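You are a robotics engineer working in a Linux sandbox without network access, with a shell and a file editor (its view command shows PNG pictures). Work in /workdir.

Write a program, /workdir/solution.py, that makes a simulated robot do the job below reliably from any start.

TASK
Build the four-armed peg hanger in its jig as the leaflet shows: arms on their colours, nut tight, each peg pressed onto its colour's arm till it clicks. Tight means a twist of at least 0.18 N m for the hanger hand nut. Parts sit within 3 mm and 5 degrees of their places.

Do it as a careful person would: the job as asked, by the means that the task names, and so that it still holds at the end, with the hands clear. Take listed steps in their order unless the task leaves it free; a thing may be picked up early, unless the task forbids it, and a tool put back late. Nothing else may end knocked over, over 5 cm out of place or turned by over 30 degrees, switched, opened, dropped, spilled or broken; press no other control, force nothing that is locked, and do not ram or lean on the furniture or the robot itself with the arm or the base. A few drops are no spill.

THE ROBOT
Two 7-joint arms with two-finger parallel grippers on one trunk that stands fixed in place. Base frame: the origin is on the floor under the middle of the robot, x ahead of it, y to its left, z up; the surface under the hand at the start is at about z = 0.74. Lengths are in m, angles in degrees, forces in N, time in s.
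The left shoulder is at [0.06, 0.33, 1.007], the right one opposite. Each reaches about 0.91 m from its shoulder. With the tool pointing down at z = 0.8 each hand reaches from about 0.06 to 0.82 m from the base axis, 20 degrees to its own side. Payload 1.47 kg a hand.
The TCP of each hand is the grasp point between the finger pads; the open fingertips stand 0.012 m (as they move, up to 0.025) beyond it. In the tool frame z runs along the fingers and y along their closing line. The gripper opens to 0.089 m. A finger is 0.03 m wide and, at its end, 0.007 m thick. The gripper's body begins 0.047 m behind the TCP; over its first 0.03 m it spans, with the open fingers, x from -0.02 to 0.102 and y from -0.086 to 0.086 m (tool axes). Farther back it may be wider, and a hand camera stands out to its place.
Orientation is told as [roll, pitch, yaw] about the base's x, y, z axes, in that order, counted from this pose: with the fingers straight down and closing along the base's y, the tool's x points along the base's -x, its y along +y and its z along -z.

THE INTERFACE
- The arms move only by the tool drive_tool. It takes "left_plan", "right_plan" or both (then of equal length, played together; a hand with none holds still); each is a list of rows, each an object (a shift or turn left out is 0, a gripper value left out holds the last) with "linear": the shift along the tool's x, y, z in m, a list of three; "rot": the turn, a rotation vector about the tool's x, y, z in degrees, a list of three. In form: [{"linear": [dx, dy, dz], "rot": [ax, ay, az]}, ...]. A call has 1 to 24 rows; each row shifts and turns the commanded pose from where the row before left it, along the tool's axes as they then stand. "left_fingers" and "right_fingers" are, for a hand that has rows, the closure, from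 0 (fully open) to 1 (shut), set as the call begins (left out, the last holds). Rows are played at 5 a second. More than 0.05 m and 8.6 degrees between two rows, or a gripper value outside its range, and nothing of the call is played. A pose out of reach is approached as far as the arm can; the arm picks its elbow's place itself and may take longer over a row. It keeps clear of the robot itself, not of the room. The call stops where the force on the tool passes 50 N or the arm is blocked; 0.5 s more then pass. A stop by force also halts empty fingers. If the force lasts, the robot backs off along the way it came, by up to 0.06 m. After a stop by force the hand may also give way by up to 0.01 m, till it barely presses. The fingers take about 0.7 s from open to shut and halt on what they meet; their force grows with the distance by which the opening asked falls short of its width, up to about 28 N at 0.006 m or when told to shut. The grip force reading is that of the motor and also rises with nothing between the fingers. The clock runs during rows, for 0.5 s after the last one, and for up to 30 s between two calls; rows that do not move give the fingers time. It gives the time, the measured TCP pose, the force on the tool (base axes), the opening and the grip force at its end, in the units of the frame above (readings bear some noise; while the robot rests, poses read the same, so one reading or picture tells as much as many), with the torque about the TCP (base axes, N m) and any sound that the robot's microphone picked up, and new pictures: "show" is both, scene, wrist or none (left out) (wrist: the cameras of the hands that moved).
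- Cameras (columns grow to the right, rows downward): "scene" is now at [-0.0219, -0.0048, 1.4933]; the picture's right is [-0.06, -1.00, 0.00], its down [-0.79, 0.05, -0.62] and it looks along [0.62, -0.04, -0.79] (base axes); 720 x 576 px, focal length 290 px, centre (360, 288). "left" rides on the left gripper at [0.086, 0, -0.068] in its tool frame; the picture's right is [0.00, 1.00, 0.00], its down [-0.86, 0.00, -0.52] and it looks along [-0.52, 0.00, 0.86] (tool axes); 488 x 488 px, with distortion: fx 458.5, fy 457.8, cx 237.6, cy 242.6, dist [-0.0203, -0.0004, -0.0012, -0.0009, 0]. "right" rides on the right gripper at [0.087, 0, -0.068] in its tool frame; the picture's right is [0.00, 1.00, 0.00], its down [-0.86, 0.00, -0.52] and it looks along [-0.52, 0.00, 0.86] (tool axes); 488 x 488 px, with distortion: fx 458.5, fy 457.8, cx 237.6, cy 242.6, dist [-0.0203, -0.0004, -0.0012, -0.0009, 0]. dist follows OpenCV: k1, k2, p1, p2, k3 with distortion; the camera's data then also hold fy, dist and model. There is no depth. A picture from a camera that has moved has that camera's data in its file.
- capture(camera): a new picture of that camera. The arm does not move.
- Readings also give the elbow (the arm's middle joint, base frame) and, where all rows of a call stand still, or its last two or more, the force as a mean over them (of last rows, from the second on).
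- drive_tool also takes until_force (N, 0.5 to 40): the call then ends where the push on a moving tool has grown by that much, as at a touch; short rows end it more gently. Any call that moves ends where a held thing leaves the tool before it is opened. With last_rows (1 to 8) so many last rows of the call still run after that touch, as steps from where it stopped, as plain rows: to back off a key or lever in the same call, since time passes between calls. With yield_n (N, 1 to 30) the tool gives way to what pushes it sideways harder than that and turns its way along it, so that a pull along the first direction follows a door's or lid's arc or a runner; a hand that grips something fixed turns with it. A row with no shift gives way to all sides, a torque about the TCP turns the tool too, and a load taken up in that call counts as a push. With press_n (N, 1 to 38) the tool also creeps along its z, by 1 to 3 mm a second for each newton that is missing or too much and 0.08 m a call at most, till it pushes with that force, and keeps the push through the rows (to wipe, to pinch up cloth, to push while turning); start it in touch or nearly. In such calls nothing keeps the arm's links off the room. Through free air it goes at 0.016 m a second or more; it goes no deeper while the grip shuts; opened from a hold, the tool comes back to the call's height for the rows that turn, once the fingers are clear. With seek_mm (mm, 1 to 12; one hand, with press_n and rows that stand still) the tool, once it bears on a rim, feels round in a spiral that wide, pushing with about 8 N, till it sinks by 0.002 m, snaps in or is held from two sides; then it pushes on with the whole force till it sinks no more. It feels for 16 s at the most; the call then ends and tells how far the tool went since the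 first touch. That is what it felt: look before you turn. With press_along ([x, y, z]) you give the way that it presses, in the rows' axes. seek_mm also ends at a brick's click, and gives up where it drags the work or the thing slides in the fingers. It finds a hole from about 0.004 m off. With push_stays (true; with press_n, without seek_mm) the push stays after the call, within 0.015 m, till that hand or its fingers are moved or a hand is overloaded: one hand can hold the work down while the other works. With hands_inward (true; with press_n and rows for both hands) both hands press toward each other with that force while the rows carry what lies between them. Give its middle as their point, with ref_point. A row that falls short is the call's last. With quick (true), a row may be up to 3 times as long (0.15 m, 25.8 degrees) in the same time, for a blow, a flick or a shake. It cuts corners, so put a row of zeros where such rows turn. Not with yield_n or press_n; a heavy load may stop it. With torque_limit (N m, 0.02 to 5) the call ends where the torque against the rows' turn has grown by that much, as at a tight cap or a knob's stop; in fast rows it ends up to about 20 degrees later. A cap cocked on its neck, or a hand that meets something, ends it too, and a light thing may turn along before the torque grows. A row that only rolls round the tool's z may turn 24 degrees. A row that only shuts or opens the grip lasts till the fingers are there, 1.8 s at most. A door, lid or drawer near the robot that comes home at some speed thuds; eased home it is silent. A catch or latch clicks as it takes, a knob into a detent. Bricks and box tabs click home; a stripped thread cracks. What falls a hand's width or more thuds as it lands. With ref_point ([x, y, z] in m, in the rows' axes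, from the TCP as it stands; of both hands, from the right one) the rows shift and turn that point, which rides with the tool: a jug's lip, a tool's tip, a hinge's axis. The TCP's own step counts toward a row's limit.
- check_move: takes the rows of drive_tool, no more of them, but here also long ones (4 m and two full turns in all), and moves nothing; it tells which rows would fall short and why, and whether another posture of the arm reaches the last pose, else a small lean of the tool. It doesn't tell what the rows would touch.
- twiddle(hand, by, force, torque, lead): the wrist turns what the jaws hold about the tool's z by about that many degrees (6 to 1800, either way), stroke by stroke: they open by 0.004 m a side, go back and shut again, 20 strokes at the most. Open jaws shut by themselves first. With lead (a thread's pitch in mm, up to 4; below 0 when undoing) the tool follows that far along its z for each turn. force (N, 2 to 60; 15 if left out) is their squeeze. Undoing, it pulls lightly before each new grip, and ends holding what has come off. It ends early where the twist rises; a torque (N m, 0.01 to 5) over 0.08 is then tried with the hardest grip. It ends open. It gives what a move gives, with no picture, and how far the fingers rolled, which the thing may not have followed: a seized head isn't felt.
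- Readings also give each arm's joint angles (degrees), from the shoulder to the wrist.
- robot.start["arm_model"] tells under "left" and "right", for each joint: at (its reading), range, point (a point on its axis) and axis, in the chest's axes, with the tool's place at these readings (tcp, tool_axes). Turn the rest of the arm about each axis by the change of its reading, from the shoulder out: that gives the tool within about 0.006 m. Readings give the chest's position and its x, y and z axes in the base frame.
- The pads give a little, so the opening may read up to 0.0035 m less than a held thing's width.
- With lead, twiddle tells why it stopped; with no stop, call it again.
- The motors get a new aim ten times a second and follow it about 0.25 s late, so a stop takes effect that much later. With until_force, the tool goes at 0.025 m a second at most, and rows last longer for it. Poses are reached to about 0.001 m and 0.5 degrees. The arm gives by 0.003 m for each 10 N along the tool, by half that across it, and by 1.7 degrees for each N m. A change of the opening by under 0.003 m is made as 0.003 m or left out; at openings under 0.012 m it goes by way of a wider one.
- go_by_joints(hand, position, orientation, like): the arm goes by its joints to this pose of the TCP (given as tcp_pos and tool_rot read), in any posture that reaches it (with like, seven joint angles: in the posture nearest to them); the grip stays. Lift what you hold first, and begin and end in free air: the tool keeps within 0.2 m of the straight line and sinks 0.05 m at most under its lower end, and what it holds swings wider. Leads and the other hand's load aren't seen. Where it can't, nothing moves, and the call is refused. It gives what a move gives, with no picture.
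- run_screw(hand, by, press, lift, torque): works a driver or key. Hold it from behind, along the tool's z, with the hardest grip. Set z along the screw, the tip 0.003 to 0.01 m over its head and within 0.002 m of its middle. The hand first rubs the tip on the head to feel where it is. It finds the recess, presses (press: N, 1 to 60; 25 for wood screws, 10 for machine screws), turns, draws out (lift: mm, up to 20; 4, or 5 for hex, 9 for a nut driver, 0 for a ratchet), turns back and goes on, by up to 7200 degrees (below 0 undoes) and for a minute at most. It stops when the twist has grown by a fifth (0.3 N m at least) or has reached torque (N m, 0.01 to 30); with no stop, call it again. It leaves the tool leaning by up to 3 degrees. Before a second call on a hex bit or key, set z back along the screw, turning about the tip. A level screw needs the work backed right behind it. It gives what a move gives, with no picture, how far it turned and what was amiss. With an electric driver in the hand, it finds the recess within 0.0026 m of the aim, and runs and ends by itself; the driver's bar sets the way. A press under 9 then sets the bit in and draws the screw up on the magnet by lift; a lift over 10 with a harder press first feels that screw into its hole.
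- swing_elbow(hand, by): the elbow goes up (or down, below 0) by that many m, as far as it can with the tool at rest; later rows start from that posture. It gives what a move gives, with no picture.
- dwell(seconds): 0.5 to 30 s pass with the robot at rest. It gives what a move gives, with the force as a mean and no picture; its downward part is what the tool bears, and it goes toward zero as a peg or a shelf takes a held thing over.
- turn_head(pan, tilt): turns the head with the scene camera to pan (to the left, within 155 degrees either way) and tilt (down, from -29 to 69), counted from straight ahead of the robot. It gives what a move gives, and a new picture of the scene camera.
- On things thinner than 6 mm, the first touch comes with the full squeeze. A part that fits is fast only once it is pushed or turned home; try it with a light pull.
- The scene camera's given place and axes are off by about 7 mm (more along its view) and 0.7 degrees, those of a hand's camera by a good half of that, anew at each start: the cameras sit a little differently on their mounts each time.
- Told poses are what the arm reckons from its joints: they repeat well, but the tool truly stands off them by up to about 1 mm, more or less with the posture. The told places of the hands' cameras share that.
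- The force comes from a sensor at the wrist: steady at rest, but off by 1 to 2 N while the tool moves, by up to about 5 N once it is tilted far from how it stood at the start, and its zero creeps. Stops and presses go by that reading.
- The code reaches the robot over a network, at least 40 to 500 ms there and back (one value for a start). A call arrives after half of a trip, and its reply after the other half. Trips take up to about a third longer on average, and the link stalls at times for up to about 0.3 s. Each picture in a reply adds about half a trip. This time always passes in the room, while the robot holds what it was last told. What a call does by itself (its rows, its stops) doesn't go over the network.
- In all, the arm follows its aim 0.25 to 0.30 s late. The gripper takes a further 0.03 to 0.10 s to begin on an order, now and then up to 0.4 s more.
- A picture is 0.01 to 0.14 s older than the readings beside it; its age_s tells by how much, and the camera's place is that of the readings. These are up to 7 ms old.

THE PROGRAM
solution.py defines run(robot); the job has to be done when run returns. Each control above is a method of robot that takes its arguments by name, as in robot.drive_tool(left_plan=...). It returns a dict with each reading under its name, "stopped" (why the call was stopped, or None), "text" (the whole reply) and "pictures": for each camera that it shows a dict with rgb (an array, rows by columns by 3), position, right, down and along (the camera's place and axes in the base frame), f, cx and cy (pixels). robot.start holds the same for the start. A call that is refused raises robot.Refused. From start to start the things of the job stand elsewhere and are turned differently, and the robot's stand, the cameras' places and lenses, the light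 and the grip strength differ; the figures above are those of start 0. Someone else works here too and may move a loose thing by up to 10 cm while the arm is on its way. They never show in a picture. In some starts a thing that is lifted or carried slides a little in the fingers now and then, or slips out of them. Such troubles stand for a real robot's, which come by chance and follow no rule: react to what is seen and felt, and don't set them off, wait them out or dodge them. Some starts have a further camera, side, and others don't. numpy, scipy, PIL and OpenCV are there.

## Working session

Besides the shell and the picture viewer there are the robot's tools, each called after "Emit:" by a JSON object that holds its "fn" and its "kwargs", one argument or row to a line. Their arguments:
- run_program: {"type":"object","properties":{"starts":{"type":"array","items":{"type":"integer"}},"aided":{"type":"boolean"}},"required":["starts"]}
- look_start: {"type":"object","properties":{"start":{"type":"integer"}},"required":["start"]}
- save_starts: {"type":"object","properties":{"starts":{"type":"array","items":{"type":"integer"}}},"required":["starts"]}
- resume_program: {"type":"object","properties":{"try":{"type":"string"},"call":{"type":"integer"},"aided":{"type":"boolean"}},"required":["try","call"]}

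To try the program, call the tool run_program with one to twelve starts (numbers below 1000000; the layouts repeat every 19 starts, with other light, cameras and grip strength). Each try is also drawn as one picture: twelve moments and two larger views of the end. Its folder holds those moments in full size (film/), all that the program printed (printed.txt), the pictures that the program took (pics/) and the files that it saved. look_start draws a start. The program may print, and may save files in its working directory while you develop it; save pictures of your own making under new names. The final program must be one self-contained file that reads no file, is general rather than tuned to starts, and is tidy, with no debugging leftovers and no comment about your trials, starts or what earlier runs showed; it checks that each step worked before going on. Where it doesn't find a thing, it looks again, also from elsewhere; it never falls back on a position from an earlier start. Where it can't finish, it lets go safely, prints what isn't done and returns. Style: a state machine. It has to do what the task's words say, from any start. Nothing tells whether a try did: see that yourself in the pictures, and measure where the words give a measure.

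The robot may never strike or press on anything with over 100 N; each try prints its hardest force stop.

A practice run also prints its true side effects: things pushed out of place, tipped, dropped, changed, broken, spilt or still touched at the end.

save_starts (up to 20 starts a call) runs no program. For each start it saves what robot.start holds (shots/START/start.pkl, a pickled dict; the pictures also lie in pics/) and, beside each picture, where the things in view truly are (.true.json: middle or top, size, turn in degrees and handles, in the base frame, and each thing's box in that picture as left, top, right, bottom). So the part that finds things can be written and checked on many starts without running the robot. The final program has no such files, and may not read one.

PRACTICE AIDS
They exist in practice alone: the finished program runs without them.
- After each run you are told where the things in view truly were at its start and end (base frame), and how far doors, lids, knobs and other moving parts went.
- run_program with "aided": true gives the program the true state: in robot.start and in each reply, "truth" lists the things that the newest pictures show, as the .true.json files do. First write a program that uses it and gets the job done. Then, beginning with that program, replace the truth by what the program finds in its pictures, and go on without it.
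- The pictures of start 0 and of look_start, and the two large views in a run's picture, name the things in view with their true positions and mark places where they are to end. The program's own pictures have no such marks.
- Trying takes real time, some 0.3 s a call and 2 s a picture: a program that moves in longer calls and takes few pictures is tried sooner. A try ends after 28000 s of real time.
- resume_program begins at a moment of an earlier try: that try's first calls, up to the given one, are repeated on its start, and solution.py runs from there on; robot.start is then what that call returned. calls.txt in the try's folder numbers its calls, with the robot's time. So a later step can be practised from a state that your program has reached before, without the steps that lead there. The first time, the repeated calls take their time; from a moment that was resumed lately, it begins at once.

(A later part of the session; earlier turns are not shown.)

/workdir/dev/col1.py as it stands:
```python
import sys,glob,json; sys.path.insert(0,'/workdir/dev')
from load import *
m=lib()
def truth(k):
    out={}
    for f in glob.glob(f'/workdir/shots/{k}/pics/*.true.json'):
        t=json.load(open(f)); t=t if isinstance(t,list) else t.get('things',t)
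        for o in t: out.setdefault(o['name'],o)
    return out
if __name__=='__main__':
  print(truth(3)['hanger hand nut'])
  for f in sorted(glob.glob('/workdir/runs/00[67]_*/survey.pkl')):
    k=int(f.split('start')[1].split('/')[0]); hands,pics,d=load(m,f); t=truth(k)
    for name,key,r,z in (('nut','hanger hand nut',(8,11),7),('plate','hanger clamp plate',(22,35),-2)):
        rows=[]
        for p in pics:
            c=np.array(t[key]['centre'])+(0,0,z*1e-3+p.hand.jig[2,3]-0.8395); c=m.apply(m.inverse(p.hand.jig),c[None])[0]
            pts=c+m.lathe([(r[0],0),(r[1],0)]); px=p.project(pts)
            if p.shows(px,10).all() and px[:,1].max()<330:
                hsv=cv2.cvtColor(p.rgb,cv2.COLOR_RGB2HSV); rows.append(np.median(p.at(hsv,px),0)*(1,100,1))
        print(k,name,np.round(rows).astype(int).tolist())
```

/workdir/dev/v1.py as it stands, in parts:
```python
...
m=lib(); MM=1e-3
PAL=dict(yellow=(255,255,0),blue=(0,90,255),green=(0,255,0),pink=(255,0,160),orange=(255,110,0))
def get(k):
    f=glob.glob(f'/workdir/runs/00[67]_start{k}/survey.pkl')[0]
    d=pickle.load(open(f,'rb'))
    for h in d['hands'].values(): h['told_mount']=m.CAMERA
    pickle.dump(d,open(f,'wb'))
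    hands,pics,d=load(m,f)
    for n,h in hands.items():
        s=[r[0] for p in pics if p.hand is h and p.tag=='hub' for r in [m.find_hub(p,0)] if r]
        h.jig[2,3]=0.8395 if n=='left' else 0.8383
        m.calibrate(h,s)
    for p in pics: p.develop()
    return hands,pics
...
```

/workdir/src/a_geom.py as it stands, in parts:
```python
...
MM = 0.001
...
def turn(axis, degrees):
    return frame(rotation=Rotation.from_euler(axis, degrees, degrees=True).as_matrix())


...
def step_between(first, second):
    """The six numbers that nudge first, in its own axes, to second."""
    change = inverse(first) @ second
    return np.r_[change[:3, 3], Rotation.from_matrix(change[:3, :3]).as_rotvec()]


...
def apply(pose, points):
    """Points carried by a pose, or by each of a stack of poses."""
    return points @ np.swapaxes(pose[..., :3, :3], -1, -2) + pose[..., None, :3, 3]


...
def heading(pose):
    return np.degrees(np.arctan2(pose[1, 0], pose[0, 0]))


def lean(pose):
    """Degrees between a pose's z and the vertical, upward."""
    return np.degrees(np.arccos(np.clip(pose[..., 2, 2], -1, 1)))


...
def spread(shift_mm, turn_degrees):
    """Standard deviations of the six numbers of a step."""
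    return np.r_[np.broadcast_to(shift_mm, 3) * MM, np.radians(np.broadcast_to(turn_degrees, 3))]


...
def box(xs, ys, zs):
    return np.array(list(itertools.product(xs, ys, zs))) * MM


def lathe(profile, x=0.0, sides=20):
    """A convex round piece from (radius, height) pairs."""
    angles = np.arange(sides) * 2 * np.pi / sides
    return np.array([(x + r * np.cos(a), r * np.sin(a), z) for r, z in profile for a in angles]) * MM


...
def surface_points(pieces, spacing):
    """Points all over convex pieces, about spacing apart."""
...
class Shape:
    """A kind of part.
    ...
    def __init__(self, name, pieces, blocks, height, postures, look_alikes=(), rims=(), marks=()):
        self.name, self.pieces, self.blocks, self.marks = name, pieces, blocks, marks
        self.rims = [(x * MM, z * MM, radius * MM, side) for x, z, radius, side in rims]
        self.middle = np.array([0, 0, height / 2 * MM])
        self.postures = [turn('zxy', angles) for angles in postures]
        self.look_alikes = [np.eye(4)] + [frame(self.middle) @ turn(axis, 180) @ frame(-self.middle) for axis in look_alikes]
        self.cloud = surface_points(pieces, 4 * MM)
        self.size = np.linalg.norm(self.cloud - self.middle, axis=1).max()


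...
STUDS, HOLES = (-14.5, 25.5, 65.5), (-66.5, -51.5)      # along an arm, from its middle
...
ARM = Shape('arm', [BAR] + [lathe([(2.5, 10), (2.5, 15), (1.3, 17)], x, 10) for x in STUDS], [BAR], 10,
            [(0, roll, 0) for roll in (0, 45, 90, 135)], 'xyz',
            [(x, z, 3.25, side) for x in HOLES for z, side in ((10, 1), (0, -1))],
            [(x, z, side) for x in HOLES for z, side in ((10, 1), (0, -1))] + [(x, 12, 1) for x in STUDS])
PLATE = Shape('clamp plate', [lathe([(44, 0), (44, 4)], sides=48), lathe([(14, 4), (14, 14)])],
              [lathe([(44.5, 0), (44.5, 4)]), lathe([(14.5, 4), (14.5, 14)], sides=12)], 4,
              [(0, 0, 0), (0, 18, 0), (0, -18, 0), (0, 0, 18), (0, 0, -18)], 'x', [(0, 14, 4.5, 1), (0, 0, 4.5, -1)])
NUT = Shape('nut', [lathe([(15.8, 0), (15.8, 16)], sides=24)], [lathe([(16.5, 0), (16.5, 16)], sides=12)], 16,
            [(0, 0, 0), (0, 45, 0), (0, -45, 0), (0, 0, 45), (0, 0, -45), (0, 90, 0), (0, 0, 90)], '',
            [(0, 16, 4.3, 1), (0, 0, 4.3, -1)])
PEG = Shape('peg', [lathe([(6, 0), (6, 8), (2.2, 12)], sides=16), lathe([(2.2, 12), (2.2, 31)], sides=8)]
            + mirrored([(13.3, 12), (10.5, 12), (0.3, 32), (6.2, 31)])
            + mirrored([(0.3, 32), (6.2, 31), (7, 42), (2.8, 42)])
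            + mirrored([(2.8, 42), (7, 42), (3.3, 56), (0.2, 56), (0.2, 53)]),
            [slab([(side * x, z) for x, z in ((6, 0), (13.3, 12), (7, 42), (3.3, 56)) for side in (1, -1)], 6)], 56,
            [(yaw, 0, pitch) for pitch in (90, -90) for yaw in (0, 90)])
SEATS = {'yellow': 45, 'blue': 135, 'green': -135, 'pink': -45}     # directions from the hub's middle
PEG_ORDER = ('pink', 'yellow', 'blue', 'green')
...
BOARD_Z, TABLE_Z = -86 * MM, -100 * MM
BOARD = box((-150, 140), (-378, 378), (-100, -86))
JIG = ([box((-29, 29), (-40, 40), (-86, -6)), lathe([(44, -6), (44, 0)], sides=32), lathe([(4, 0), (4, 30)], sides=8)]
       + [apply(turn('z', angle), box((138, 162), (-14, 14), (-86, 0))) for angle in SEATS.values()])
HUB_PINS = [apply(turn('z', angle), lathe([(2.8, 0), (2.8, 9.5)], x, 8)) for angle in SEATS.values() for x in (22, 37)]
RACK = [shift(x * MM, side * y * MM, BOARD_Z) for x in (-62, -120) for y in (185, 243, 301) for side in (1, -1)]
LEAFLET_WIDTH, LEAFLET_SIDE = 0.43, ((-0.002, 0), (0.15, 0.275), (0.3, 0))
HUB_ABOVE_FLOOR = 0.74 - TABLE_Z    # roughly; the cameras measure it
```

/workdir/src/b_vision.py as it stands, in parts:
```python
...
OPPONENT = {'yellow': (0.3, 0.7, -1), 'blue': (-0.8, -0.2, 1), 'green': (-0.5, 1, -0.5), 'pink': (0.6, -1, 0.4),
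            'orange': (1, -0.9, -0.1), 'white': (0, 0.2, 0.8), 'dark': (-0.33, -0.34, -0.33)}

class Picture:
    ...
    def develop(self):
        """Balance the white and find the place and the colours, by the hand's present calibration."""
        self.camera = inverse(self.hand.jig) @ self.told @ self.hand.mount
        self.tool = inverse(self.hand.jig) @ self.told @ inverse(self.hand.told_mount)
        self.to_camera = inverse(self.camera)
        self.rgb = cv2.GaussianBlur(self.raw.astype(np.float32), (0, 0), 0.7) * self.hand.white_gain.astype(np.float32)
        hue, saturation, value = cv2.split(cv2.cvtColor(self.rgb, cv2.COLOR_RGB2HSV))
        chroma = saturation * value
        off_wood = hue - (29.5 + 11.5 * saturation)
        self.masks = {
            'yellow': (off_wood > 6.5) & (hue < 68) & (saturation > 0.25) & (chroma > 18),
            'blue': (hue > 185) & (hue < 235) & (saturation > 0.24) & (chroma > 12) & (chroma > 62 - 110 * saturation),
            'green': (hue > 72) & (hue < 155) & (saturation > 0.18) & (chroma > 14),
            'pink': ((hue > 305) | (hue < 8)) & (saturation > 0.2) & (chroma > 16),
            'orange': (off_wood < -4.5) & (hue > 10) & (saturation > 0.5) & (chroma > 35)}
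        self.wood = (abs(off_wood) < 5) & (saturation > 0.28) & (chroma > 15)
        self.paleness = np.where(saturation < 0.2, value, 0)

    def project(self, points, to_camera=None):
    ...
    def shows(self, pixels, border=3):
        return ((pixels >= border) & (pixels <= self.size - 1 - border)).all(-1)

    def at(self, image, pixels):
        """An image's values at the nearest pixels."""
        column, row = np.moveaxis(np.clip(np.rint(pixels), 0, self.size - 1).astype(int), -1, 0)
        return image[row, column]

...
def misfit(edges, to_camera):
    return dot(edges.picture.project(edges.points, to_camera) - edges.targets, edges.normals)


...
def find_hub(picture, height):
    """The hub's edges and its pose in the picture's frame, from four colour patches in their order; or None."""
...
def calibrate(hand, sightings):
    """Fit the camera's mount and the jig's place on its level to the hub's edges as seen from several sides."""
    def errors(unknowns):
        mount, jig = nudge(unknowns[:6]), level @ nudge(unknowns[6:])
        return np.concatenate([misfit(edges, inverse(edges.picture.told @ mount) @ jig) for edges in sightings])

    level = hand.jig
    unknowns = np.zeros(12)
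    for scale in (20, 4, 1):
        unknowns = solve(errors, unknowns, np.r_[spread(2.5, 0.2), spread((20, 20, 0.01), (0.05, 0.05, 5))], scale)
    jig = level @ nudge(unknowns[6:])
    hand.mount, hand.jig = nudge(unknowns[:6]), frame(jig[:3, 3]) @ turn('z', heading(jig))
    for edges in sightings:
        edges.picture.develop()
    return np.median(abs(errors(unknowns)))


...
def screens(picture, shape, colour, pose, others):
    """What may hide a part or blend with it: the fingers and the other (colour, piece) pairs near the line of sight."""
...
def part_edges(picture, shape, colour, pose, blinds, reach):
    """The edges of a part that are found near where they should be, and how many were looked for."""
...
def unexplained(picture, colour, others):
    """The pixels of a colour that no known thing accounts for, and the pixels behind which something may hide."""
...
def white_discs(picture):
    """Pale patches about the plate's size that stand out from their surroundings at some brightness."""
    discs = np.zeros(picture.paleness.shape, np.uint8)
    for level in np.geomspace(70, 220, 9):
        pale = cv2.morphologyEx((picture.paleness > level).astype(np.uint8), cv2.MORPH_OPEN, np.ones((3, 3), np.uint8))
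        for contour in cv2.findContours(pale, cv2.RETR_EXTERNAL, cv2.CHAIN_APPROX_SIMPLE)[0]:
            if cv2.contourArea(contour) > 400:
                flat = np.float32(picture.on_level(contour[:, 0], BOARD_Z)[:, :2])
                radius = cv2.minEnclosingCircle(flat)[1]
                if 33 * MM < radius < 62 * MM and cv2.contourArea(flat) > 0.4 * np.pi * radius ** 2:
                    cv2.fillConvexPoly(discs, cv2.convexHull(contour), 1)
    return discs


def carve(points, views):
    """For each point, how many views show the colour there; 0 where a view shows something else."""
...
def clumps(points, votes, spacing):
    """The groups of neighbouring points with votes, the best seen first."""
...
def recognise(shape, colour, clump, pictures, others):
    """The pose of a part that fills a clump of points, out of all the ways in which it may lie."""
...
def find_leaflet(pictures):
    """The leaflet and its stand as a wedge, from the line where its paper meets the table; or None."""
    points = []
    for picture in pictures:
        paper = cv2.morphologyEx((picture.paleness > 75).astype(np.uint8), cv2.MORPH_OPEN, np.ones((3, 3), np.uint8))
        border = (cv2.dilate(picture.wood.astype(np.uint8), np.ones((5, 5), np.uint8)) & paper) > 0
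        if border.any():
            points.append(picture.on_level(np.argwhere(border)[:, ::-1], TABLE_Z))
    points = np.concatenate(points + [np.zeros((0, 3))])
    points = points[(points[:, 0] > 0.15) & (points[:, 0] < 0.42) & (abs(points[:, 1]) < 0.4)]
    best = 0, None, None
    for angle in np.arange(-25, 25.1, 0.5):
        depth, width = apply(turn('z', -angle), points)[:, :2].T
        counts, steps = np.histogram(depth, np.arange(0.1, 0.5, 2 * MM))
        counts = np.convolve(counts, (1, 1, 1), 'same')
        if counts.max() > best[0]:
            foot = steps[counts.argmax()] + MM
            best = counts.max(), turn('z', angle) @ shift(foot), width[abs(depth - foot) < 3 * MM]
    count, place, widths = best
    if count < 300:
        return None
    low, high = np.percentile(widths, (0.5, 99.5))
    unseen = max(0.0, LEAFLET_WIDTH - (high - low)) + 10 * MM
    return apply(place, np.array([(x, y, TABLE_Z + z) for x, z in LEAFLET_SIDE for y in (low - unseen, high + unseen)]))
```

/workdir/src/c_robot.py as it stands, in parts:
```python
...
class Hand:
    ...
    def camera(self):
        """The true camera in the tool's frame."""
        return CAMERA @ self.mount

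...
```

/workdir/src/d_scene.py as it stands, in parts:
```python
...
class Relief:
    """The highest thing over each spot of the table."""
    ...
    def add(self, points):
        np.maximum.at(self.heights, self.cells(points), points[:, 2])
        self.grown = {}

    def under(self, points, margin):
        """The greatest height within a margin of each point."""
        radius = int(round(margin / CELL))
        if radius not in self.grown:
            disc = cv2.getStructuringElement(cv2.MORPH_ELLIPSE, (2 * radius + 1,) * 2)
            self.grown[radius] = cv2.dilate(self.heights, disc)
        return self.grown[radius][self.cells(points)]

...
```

View /workdir/pics/m.png

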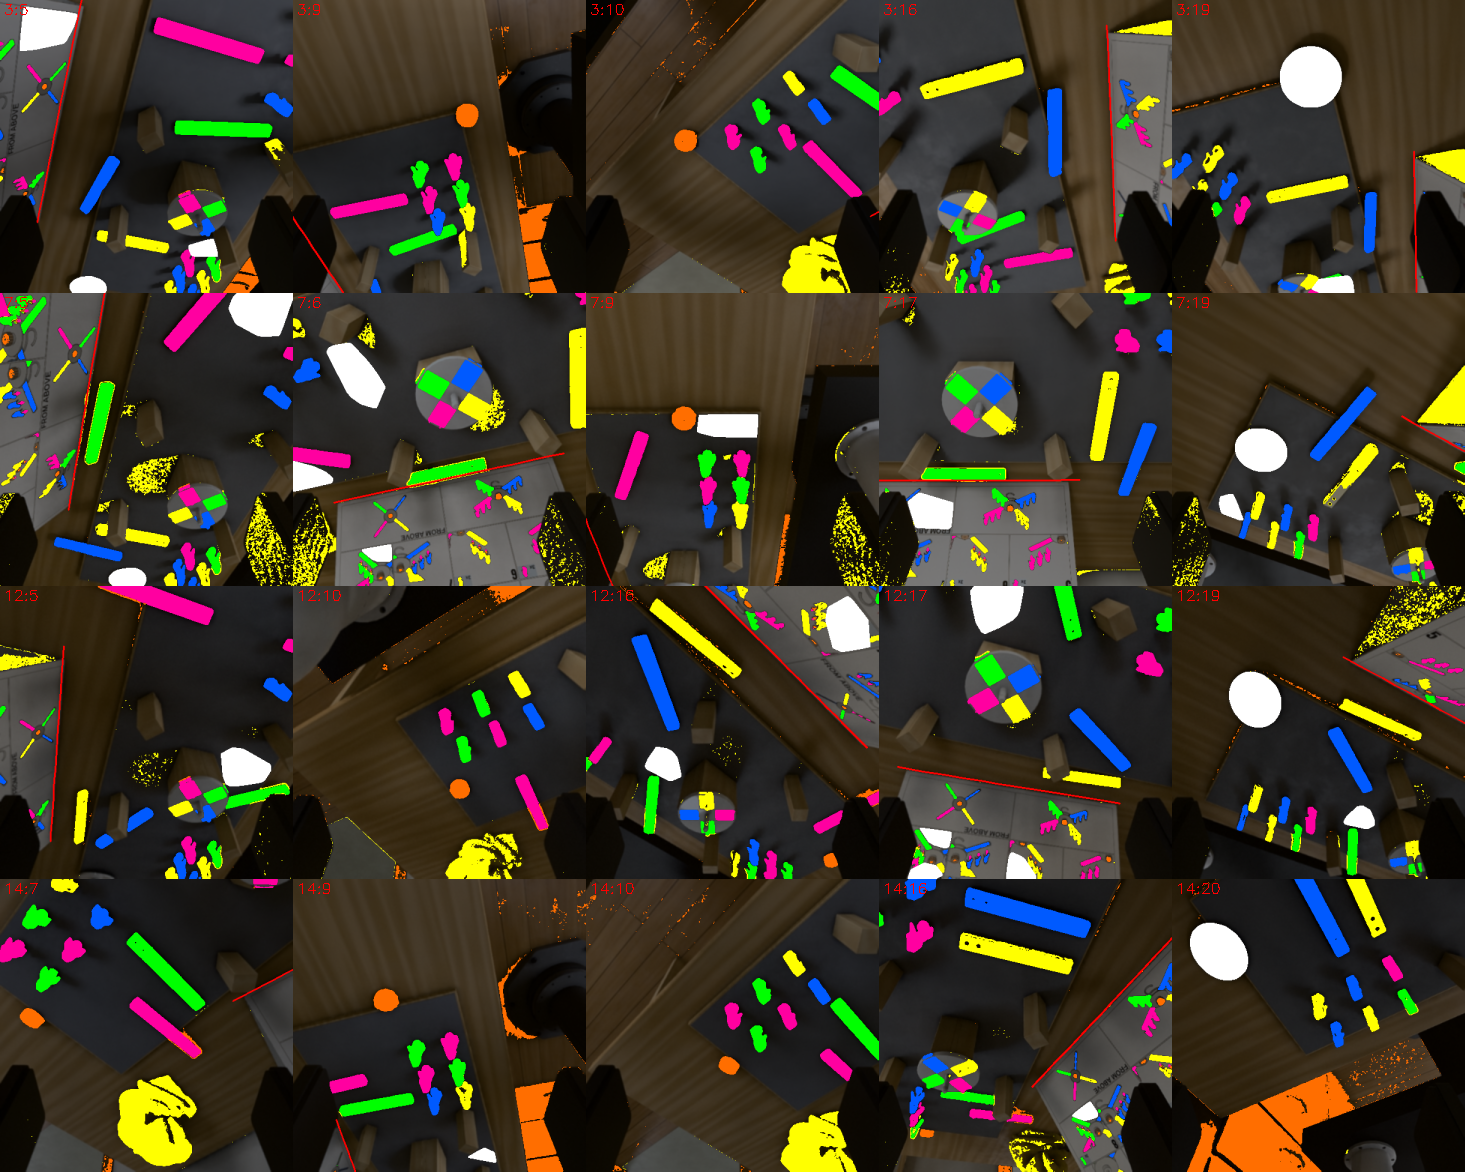

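```bash
cd /workdir && python3 - <<'E'
s=open('src/b_vision.py').read()
s=s.replace("(saturation > 0.25) & (chroma > 18),","(saturation > 0.25) & (chroma > 38),")
s=s.replace("""                    cv2.fillConvexPoly(discs, cv2.convexHull(contour), 1)
""","""                    disc = cv2.fillConvexPoly(np.zeros_like(discs), cv2.convexHull(contour), 1)
                    if np.median(picture.paleness[disc > 0]) > 1.2 * level:
                        discs |= disc
""")
s=s.replace("np.geomspace(70, 220, 9)","np.geomspace(60, 205, 14)")
open('src/b_vision.py','w').write(s)
s=open('src/a_geom.py').read()
s=s.replace("LEAFLET_WIDTH,","RACK_PINS = [apply(pose, lathe([(2.5, 0), (2.5, 8)], sides=8)) for pose in RACK]\nLEAFLET_WIDTH,",1)
open('src/a_geom.py','w').write(s)
E
cat > src/e_world.py <<'E'


# ---------------------------------------------------------------- what lies where

class Part:
    """A part of the hanger. pose is None while its place is unknown."""

    def __init__(self, shape, colour):
        self.shape, self.colour = shape, colour
        self.pose = None
        self.doubt = None       # standard deviations of the pose
        self.seat = None        # where it sits in the hanger, once it is there

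    def __str__(self):
        return f'{self.colour} {self.shape.name}'

    def blocks(self):
        return [apply(self.pose, block) for block in self.shape.blocks]


class World:
    """The jig, the leaflet and the parts, as far as they have been seen."""

    def __init__(self):
        self.arms = {colour: Part(ARM, colour) for colour in SEATS}
        self.plate, self.nut = Part(PLATE, 'white'), Part(NUT, 'orange')
        self.pegs = [Part(PEG, colour) for colour in PEG_ORDER for _ in STUDS]
        self.parts = [*self.arms.values(), self.plate, self.nut, *self.pegs]
        self.leaflet = None

    def seen(self, but=None):
        return [part for part in self.parts if part.pose is not None and part is not but]

    def others(self, but=None):
        """Everything that may hide a part, as (colour, piece)."""
        return ([(None, piece) for piece in JIG + HUB_PINS] + [('white', JIG[1])]
                + [(colour, apply(turn('z', angle), box((13, 45), (-12, 12), (-6, 0)))) for colour, angle in SEATS.items()]
                + [(part.colour, block) for part in self.seen(but) for block in part.blocks()])

    def relief(self, but=None):
        relief = Relief([BOARD] + JIG + HUB_PINS + RACK_PINS)
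        for part in self.seen(but):
            relief.add(apply(part.pose, part.shape.skin))
        if self.leaflet is not None:
            relief.add(self.leaflet)
        return relief

    def measure(self, part, guess, prior, pictures, **options):
        return measure(part.shape, part.colour, guess, prior, pictures, self.others(part), **options)

    def read_rack(self, pictures):
        """Take missing pegs from the rack's pins that are seen to bear one of their colour."""
        head = box((-3, 3), (-4, 0, 4), (20, 30, 40, 46, 52))
        for pose in RACK:
            if any(np.linalg.norm(part.pose[:3, 3] - pose[:3, 3]) < 15 * MM for part in self.seen()):
                continue
            views = [(picture, picture.project(apply(pose, head))) for picture in pictures]
            views = [(picture, pixels) for picture, pixels in views if picture.shows(pixels).all()]
            shares = {colour: sorted(picture.at(picture.masks[colour], pixels).mean() for picture, pixels in views)
                      for colour in SEATS}
            colour = max(shares, key=lambda colour: sum(shares[colour]))
            missing = [peg for peg in self.pegs if peg.pose is None and peg.colour == colour]
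            if missing and len(views) > 1 and shares[colour][-2] > 0.7:
                missing[0].pose, missing[0].doubt = pose, spread((2, 2, 0.3), (0.5, 0.5, 10))

    def traces(self, part, pictures, around=None):
        """Clumps of a part's colour that no known thing explains, anywhere on the table or around a point."""
        if around is None:
            spacing, low, high = 4 * MM, SEARCH_FROM, SEARCH_TO
        else:
            spacing, low, high = 2.5 * MM, around[:2] - part.shape.size - 40 * MM, around[:2] + part.shape.size + 40 * MM
        spots = np.stack(np.meshgrid(*map(np.arange, low, high, (spacing, spacing)), [0.0]), -1).reshape(-1, 3)
        if self.leaflet is not None:
            leaflet = Relief([])
            leaflet.add(self.leaflet)
            spots = spots[leaflet.under(spots, 0) < TABLE_Z + 15 * MM]
        ground, top = Relief([BOARD]).under(spots, 0), self.relief(part).under(spots, 16 * MM)
        heights = np.arange(spacing / 2, 0.056 if part.shape is PEG else 0.03, spacing)[:, None, None] * (0, 0, 1)
        spots = np.concatenate([spots + ground[:, None] * (0, 0, 1), (spots + top[:, None] * (0, 0, 1))[top > -15 * MM]])
        points = (spots + heights).reshape(-1, 3).astype(np.float32)
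        others = self.others(part)
        views = [(picture, *unexplained(picture, part.colour, others)) for picture in pictures]
        votes = carve(points, views)
        found = clumps(points, np.where(votes >= min(2, len(pictures)), votes, 0), spacing)
        return [clump for clump in found if 0.3 < np.ptp(clump, axis=0).max() / (2 * part.shape.size) < 1.7]

    def identify(self, part, clump, pictures):
        """Take a clump for a part if the part's outline fits it."""
        fit = recognise(part.shape, part.colour, clump, pictures, self.others(part))
        if fit.support > 0.6 and fit.count > 40 and apply(fit.pose, part.shape.cloud)[:, 2].min() > TABLE_Z - 5 * MM:
            part.pose, part.doubt = fit.pose, spread(1, 2)
        return fit
E
python3 - <<'E'
s=open('/workdir/src/a_geom.py').read()
s=s.replace("""        self.size = np""","""        self.skin = surface_points(pieces, 1.5 * MM)
        self.size = np""")
s=s.replace("LEAFLET_WIDTH,","SEARCH_FROM, SEARCH_TO = (-0.3, -0.56), (0.36, 0.56)\nLEAFLET_WIDTH,",1)
open('/workdir/src/a_geom.py','w').write(s)
s=open('/workdir/src/b_vision.py').read()
s=s.replace('''"""The leaflet and its stand as a wedge, from''','''"""Points over the leaflet and its stand, from''')
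a=s.index("    return apply(place, np.array([(x, y, TABLE_Z + z)")
s=s[:a]+'''    x, y = np.meshgrid(np.arange(-2 * MM, 0.3, 1.4 * MM), np.arange(low - unseen, high + unseen, 1.4 * MM))
    return apply(place, np.c_[x.ravel(), y.ravel(), TABLE_Z + np.minimum((x.ravel() + 4 * MM) * LEAFLET_SLOPE, LEAFLET_HEIGHT)])
'''
open('/workdir/src/b_vision.py','w').write(s)
s=open('/workdir/src/a_geom.py').read()
s=s.replace("LEAFLET_WIDTH, LEAFLET_SIDE = 0.43, ((-0.002, 0), (0.15, 0.275), (0.3, 0))","LEAFLET_WIDTH, LEAFLET_HEIGHT, LEAFLET_SLOPE = 0.43, 0.275, 1.8")
open('/workdir/src/a_geom.py','w').write(s)
E
cat > dev/v2.py <<'E'
from v1 import *
np.set_printoptions(suppress=True,linewidth=200)
for k in map(int,sys.argv[1:]):
    hands,pics=get(k); t=truth(k); over=[p for p in pics if p.tag in('over','first')]
    w=m.World(); w.leaflet=m.find_leaflet(over); w.read_rack(over)
    print('START',k,'pegs',sum(p.pose is not None for p in w.pegs))
    for part in w.parts[:6]:
        t0=time.time(); cl=w.traces(part,over); t1=time.time()
        name={'arm':part.colour+' hanger arm','nut':'hanger hand nut','clamp plate':'hanger clamp plate'}[part.shape.name]; o=t[name]
        for n,c in enumerate(cl[:3]):
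            mid=c.mean(0); ps=sorted([p for p in over if p.shows(p.project(mid[None]),30).all()],key=lambda p:np.linalg.norm(p.camera[:3,3]-mid))[:4]
            f=w.identify(part,c,ps)
            cz={'arm':8.5,'nut':8,'clamp plate':7}[part.shape.name]*MM
            e=m.apply(hands['left'].jig@f.pose,np.array([[0,0,cz]]))[0]-o['centre']
            print(' ',part,len(cl),n,len(c),len(ps),'sup %.2f'%f.support,f.count,'err',(e/MM).round(1),'yaw %.0f/%.0f'%(m.heading(f.pose),o['yaw']),'tilt %.0f/%s'%(m.lean(f.pose),o.get('tilt',0)),'t %.1f %.1f'%(t1-t0,time.time()-t1))
            if part.pose is not None: break
E
cd dev && python3 v2.py 3 7 10 12 14 16 18
```

```text
START 3 pegs 12
  yellow arm 2 0 8248 2 sup 0.12 17 err [ 231.4 -638.9   -0.1] yaw -60/0 tilt 5/0 t 0.2 0.3
  yellow arm 2 1 1037 4 sup 0.96 437 err [-0.6 -0.   1.3] yaw 0/0 tilt 2/0 t 0.2 0.8
  blue arm 1 0 1345 4 sup 0.88 310 err [-0.9 -0.3  1. ] yaw -102/-102 tilt 25/26 t 0.2 0.5
  green arm 1 0 1073 4 sup 0.96 442 err [ 0.6 -1.5 -1.6] yaw -167/-167 tilt 0/0 t 0.2 0.5
  pink arm 1 0 1057 4 sup 0.91 426 err [-2.5 -2.   1.5] yaw -0/0 tilt 10/0 t 0.2 0.4
  white clamp plate 1 0 2576 4 sup 0.99 294 err [-0.1 -0.4  0.9] yaw 19/30 tilt 0/0 t 0.3 0.2
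  orange nut 2 0 371 2 sup 0.67 57 err [-1.4  0.8  2.5] yaw 90/27 tilt 44/46 t 0.2 0.1
START 7 pegs 12
  yellow arm 2 0 7885 3 sup 0.09 27 err [ 192.6 -577.3  -10.4] yaw 108/0 tilt 81/0 t 0.2 0.5
  yellow arm 2 1 790 4 sup 0.79 366 err [-1.1  0.3  3.6] yaw 0/0 tilt 15/0 t 0.2 0.9
  blue arm 1 0 1092 4 sup 0.87 375 err [-0.  -0.1  3.3] yaw -5/-5 tilt 1/0 t 0.2 0.4
  green arm 1 0 1318 4 sup 0.97 389 err [-0.1  0.8  1. ] yaw -90/-90 tilt 139/137 t 0.2 0.4
  pink arm 1 0 1297 4 sup 0.99 409 err [-0.2  0.4  1.5] yaw 65/65 tilt 0/0 t 0.2 0.4
  white clamp plate 1 0 2147 4 sup 0.85 270 err [-0.9  0.8  1.3] yaw 56/149 tilt 1/0 t 0.4 0.2
  orange nut 1 0 440 4 sup 0.90 154 err [0.3 0.  0.8] yaw -42/97 tilt 1/0 t 0.2 0.2
START 10 pegs 12
  yellow arm 4 0 1519 4 sup 0.63 250 err [-3.9 -0.8  1.1] yaw 92/93 tilt 163/137 t 0.2 0.5
  blue arm 1 0 1049 4 sup 0.79 383 err [0.8 0.8 1.3] yaw -0/0 tilt 14/0 t 0.2 0.4
  green arm 1 0 1269 4 sup 0.78 369 err [1.2 1.1 0.4] yaw 57/57 tilt 1/0 t 0.2 0.5
  pink arm 1 0 1097 4 sup 0.97 466 err [ 1.3  1.  -0.5] yaw 0/0 tilt 2/0 t 0.2 0.5
  white clamp plate 1 0 2141 4 sup 0.81 205 err [1.8 0.8 0.2] yaw 19/-62 tilt 1/0 t 0.3 0.3
  orange nut 3 0 470 4 sup 0.72 98 err [ 1.   1.3 -0. ] yaw -3/82 tilt 1/0 t 0.2 0.2
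START 12 pegs 12
  yellow arm 2 0 1147 4 sup 0.97 386 err [-5.3  0.5  5.7] yaw 95/95 tilt 43/137 t 0.2 0.4
  blue arm 1 0 1299 4 sup 1.00 438 err [-0.3  0.7  1.3] yaw -122/-122 tilt 1/0 t 0.2 0.4
  green arm 1 0 1295 4 sup 0.78 193 err [0.8 2.5 2.2] yaw -147/-147 tilt 0/0 t 0.2 0.5
  pink arm 1 0 1128 4 sup 0.78 300 err [-3.5  0.   1.5] yaw 177/177 tilt 0/0 t 0.2 0.4
  white clamp plate 1 0 1199 4 sup 0.99 277 err [0.  0.9 0.2] yaw 28/103 tilt 18/19 t 0.3 0.2
  orange nut 1 0 431 4 sup 0.70 118 err [-4.9  1.   1.5] yaw -96/-101 tilt 2/0 t 0.2 0.2
START 14 pegs 12
  yellow arm 2 0 976 4 sup 0.76 363 err [-1.7 -0.3  1.9] yaw -0/0 tilt 8/0 t 0.2 0.4
  blue arm 1 0 1073 4 sup 0.91 433 err [ 0.  -0.7  0.8] yaw 0/0 tilt 5/0 t 0.2 0.4
  green arm 1 0 1112 4 sup 0.87 405 err [2.  0.6 1. ] yaw 0/0 tilt 0/0 t 0.2 0.4
  pink arm 1 0 1081 4 sup 0.89 296 err [1.6 0.4 0.4] yaw -177/-178 tilt 3/0 t 0.2 0.4
  white clamp plate 1 0 1771 4 sup 0.77 243 err [-0.3 -0.1 -2.1] yaw -5/168 tilt 15/15 t 0.3 0.2
  orange nut 4 0 375 4 sup 0.68 94 err [ 4.8 -0.5 -1.1] yaw -9/67 tilt 32/34 t 0.2 0.2
START 16 pegs 12
  yellow arm 2 0 1002 4 sup 0.96 449 err [-1.4  0.9  1.5] yaw 0/0 tilt 0/0 t 0.2 0.4
  blue arm 1 0 1119 4 sup 0.94 450 err [-0.9  0.6  0.9] yaw 0/0 tilt 1/0 t 0.2 0.4
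  green arm 1 0 1171 2 sup 0.91 155 err [-1.3 -0.3  5.5] yaw -62/-62 tilt 7/15 t 0.2 0.2
  pink arm 1 0 1059 4 sup 0.95 439 err [-0.2  0.9  1.3] yaw 2/2 tilt 1/0 t 0.2 0.4
  white clamp plate 1 0 2822 4 sup 0.85 261 err [-1.7  0.9  0.7] yaw 58/10 tilt 1/0 t 0.3 0.3
  orange nut 3 0 424 4 sup 0.77 128 err [0.5 0.7 0.6] yaw -62/28 tilt 1/0 t 0.2 0.2
START 18 pegs 12
  yellow arm 2 0 938 4 sup 0.95 317 err [-0.9 -1.5  2.4] yaw -166/-166 tilt 1/0 t 0.1 0.4
  blue arm 1 0 1133 4 sup 0.94 305 err [-0.3 -1.1  1.7] yaw -0/0 tilt 2/0 t 0.1 0.4
  green arm 1 0 1236 4 sup 0.95 322 err [ 0.4 -1.6  0.5] yaw -164/-164 tilt 5/0 t 0.1 0.4
  pink arm 1 0 1151 4 sup 0.99 269 err [ 0.6 -1.1  1. ] yaw 166/166 tilt 4/0 t 0.1 0.4
  white clamp plate 1 0 2400 4 sup 0.85 260 err [ 0.4 -1.5  0.2] yaw -140/-100 tilt 2/0 t 0.3 0.3
  orange nut 3 0 408 3 sup 0.82 112 err [ 0.7 -1.5  0.1] yaw 137/67 tilt 2/0 t 0.1 0.2
```

```bash
cd /workdir/dev && sed -i "s/p.hand is h and p.tag=='hub' for r/p.hand is h and p.tag in TAGS for r/; s/^def get(k):/TAGS=('hub','over','first')\ndef get(k):/; s/        m.calibrate(h,s)/        e=m.calibrate(h,s); print(k,n,len(s),round(e,2),(h.jig[:3,3]*1e3).round(1),round(m.heading(h.jig),2),(m.step_between(np.eye(4),h.mount)*[1e3,1e3,1e3,57.3,57.3,57.3]).round(2),[round(float(np.median(abs(m.misfit(x,x.picture.to_camera)))),2) for x in s])/" v1.py && sed -i 's/np.r_\[spread(2.5, 0.2), spread((20/np.r_[spread(5, 0.6), spread((20/' ../src/b_vision.py && python3 v2.py 3 7 10 12 14 16 18 | grep -v "sup 0.[01]" | cut -c1-150 | grep -E "^[0-9]|nut|yellow"
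```

```text
3 right 7 0.29 [511.9 -30.5 838.3] -0.34 [-0.96  2.67 -3.24  0.2  -0.28  0.41] [0.17, 0.13, 0.24, 1.01, 0.34, 0.28, 0.25]
3 left 4 0.2 [510.4 -30.2 839.5] -0.09 [ -0.5    1.92 -13.35  -0.13  -0.05  -0.16] [0.2, 0.18, 0.14, 0.28]
  yellow arm 2 1 1037 4 sup 0.97 441 err [-0.6 -0.1  1.5] yaw 0/0 tilt 2/0 t 0.2 0.8
  orange nut 2 0 372 2 sup 0.87 74 err [ 1.3 -1.1  1. ] yaw 98/27 tilt 133/46 t 0.2 0.1
7 right 8 0.16 [411.5 -30.7 838.3] -0.09 [ 1.53  0.39 -0.88 -0.06 -0.11  0.25] [0.2, 0.12, 0.14, 0.16, 0.13, 0.19, 0.19, 0.13]
7 left 7 0.14 [410.8 -29.6 839.5] -0.02 [-0.62  1.38  5.03  0.06 -0.33  0.15] [0.18, 0.14, 0.23, 0.29, 0.07, 0.11, 0.07]
  yellow arm 2 1 766 4 sup 0.97 449 err [-0.3  0.3  1.5] yaw -0/0 tilt 1/0 t 0.2 0.9
  orange nut 1 0 449 4 sup 0.91 157 err [ 0.4 -0.1  0.8] yaw -81/97 tilt 2/0 t 0.2 0.2
10 right 7 0.22 [610.6 -31.4 838.3] -0.39 [ 1.2   0.88 -0.26 -0.2  -0.21  0.37] [0.5, 0.31, 0.3, 0.12, 0.2, 0.23, 0.2]
10 left 7 0.3 [612.5 -29.  839.5] -0.0 [ 0.4   8.55 -8.24 -0.33  0.29  0.27] [0.36, 0.48, 0.35, 0.26, 0.23, 0.27, 0.23]
  yellow arm 3 0 1525 4 sup 0.91 350 err [ 1.8  1.6 -0.1] yaw 93/93 tilt 137/137 t 0.2 0.5
  orange nut 3 0 469 4 sup 0.72 108 err [2.3 1.2 1.1] yaw -3/82 tilt 6/0 t 0.2 0.2
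12 right 7 0.28 [411.  -30.  838.3] 0.15 [-0.09 -2.02  2.52  0.07 -0.28  0.45] [0.3, 0.27, 0.2, 0.25, 0.27, 0.32, 0.31]
12 left 6 0.17 [410.6 -29.5 839.5] -0.02 [-0.22 -4.24  0.85 -0.03  0.05 -0.13] [0.21, 0.15, 0.12, 0.15, 0.15, 0.24]
  yellow arm 2 0 1157 4 sup 0.96 381 err [-5.4  0.6  5.4] yaw 95/95 tilt 43/137 t 0.2 0.4
  orange nut 1 0 463 4 sup 0.86 145 err [-1.5  0.8  0.7] yaw -106/-101 tilt 4/0 t 0.2 0.2
14 right 7 0.23 [560.5 -80.3 838.3] 0.07 [-2.7   4.54 -0.31 -0.41  0.05 -0.55] [0.33, 0.24, 0.18, 0.16, 0.2, 0.24, 0.27]
14 left 7 0.28 [561.1 -79.6 839.5] -0.11 [ 3.77 -1.07  6.58 -0.12 -0.32  0.29] [0.26, 0.27, 0.27, 0.2, 0.23, 0.74, 0.19]
  yellow arm 2 0 991 4 sup 0.86 408 err [-0.4 -0.3  1.8] yaw -0/0 tilt 5/0 t 0.2 0.4
  orange nut 4 0 393 4 sup 0.81 113 err [-0.6  0.3  0.1] yaw -17/67 tilt 33/34 t 0.2 0.2
16 right 7 0.29 [560.7 -79.8 838.3] 0.08 [ 3.99 -1.7   8.18  0.03  0.22 -0.14] [0.29, 0.27, 0.25, 0.51, 0.23, 0.27, 0.34]
16 left 7 0.19 [560.7 -79.4 839.5] 0.02 [-1.09 -3.36  7.99  0.02 -0.31 -0.11] [0.25, 0.18, 0.15, 0.19, 0.22, 0.27, 0.16]
  yellow arm 2 0 1039 4 sup 1.00 469 err [-0.9  0.3  1.2] yaw 0/0 tilt 1/0 t 0.2 0.5
  orange nut 3 0 441 4 sup 0.85 142 err [-0.9  0.8  1.3] yaw -43/28 tilt 3/0 t 0.2 0.3
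18 right 8 0.19 [660.4 -29.7 838.3] 0.06 [ 0.79  3.85  4.08 -0.19  0.3  -0.35] [0.16, 0.23, 0.23, 0.09, 0.08, 0.25, 0.24, 0.52]
18 left 8 0.21 [661.  -30.9 839.5] -0.18 [-1.76  1.52 -1.12  0.2   0.06  0.34] [0.18, 0.38, 0.12, 0.19, 0.12, 0.21, 0.45, 0.17]
  yellow arm 2 0 940 4 sup 0.92 308 err [-0.2 -1.4  1.2] yaw -166/-166 tilt 0/0 t 0.1 0.4
  orange nut 3 0 408 3 sup 0.92 127 err [-2.2 -0.8  0.7] yaw -54/67 tilt 4/0 t 0.2 0.2
```

```bash
cd /workdir && python3 - <<'E'
s=open('src/b_vision.py').read()
s=s.replace("""        self.wood = (abs(off_wood) < 5) & (saturation > 0.28) & (chroma > 15)
""","").replace("""(chroma > 35)}""","""(chroma > 35),
            'wood': (abs(off_wood) < 6) & (saturation > 0.28) & (chroma > 22)}""").replace("picture.wood","picture.masks['wood']")
s=s.replace("'white': (0, 0.2, 0.8),","'wood': (1, 0, -1), 'white': (0, 0.2, 0.8),")
open('src/b_vision.py','w').write(s)
s=open('src/a_geom.py').read()
a=s.index("JIG = ("); b=s.index("HUB_PINS =")
s=s[:a]+"""POSTS = Shape('posts', [apply(turn('z', angle), box((138, 162), (-14, 14), (-86, 0))) for angle in SEATS.values()], [], 0, [])
HUB = lathe([(44, -6), (44, 0)], sides=32)
JIG = [HUB, lathe([(4, 0), (4, 30)], sides=8), box((-29, 29), (-40, 40), (-86, -6))] + POSTS.pieces
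"""+s[b:]
open('src/a_geom.py','w').write(s)
s=open('src/e_world.py').read()
s=s.replace("JIG[1]","HUB")
open('src/e_world.py','w').write(s)
E
cat > dev/v3.py <<'E'
from v1 import *
np.set_printoptions(suppress=True,linewidth=200)
ims=[]
for k in map(int,sys.argv[1:]):
    hands,pics=get(k)
    for n,h in hands.items():
        ps=[p for p in pics if p.hand is h and p.tag in TAGS]
        s=[r[0] for p in ps for r in [m.find_hub(p,0)] if r]
        for reach in (5,3,2):
            ex=[m.part_edges(p,m.POSTS,'wood',np.eye(4),m.screens(p,m.POSTS,'wood',np.eye(4),[(None,x) for x in m.JIG[:3]]),reach)[0] for p in ps]
            ex=[e for e in ex if e is not None and len(e.points)]
            e=m.calibrate(h,s+ex)
        print('   ->',k,n,round(e,2),(h.jig[:3,3]*1e3).round(1),round(m.heading(h.jig),2),(m.step_between(np.eye(4),h.mount)*[1e3,1e3,1e3,57.3,57.3,57.3]).round(2),[(len(x.points),round(float(np.median(m.misfit(x,x.picture.to_camera))),2),round(float(np.median(abs(m.misfit(x,x.picture.to_camera)))),2)) for x in ex][-5:])
E
cd dev; python3 v3.py 3 7 10 12 14 16 18 | grep -e '->'
```

```text
   -> 3 right 0.44 [511.9 -30.6 838.3] -0.0 [-0.95  2.56 -2.75  0.16 -0.28  0.08] [(126, 0.46, 0.52), (37, 0.37, 0.81), (69, 0.16, 0.43), (64, 0.88, 1.03), (41, 1.24, 1.34)]
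   -> 3 left 0.36 [510.4 -30.2 839.5] 0.02 [ -0.53   2.58 -11.71   0.08  -0.05  -0.26] [(128, 0.16, 0.22), (45, 0.25, 0.26), (104, 0.39, 0.45), (25, 1.01, 1.01), (26, 0.22, 0.32)]
   -> 7 right 0.26 [411.5 -30.8 838.3] -0.03 [ 1.52  0.31 -0.27 -0.08 -0.11  0.18] [(132, 0.25, 0.41), (52, 0.49, 0.53), (95, 0.19, 0.28), (75, 0.58, 0.63), (31, 0.49, 0.49)]
   -> 7 left 0.23 [410.8 -29.6 839.5] -0.04 [-0.7   1.45  5.15  0.08 -0.3   0.19] [(136, 0.32, 0.38), (35, 0.22, 0.36), (83, 0.22, 0.36), (35, 0.08, 0.28), (17, 0.42, 0.49)]
   -> 10 right 0.35 [610.6 -31.4 838.3] -0.02 [ 1.22  0.88  0.29 -0.2  -0.21  0.06] [(121, 0.26, 0.28), (35, 0.29, 0.49), (76, 0.18, 0.35), (84, 0.27, 0.33), (44, 1.1, 1.39)]
   -> 10 left 0.39 [612.5 -29.  839.5] 0.08 [ 0.63  8.43 -7.35 -0.35  0.23  0.25] [(120, 0.49, 0.56), (34, 0.46, 0.74), (63, 0.47, 0.54), (27, 0.44, 0.44), (23, 0.56, 0.81)]
   -> 12 right 0.3 [411.  -30.  838.3] 0.06 [ 0.01 -1.83  3.26  0.13 -0.31  0.52] [(121, 0.1, 0.23), (35, 0.09, 0.19), (104, 0.02, 0.35), (77, 0.22, 0.3), (29, 0.21, 0.28)]
   -> 12 left 0.26 [410.6 -29.5 839.5] -0.03 [-0.14 -4.1   1.35  0.01  0.03 -0.09] [(122, 0.14, 0.25), (34, 0.2, 0.31), (76, 0.14, 0.44), (37, 0.76, 0.76), (20, 0.34, 0.41)]
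   -> 14 right 0.27 [560.5 -80.3 838.3] 0.02 [-2.76  4.63  0.35 -0.38  0.07 -0.5 ] [(111, 0.24, 0.28), (43, 0.4, 0.45), (66, 0.17, 0.24), (82, 0.2, 0.35), (46, 0.18, 0.18)]
   -> 14 left 0.34 [561.1 -79.7 839.5] 0.01 [ 3.88 -0.99  6.82 -0.09 -0.36  0.17] [(126, 0.24, 0.41), (34, -0.13, 0.65), (117, 0.45, 0.45), (26, 1.23, 1.23), (26, -0.39, 0.96)]
   -> 16 right 0.33 [560.7 -79.9 838.3] 0.03 [ 3.96 -1.53  8.6   0.09  0.22 -0.1 ] [(117, 0.24, 0.38), (44, 0.02, 0.12), (88, 0.15, 0.37), (84, 0.3, 0.34), (43, 0.14, 0.21)]
   -> 16 left 0.27 [560.7 -79.4 839.5] 0.08 [-1.12 -3.3   8.08  0.04 -0.31 -0.14] [(121, 0.17, 0.19), (39, 0.08, 0.26), (83, 0.43, 0.49), (22, 0.57, 0.57), (23, 0.2, 0.29)]
   -> 18 right 0.31 [660.4 -29.7 838.3] -0.04 [ 0.7   4.    4.21 -0.15  0.32 -0.23] [(189, 0.5, 0.51), (180, 0.38, 0.4), (68, 0.27, 0.3), (113, 0.54, 0.54), (76, 0.33, 0.36)]
   -> 18 left 0.28 [660.9 -30.9 839.5] -0.02 [-1.65  1.59 -0.89  0.22  0.03  0.25] [(171, 0.42, 0.46), (211, 0.46, 0.46), (88, 0.16, 0.54), (102, 0.46, 0.49), (63, 0.19, 0.2)]
```

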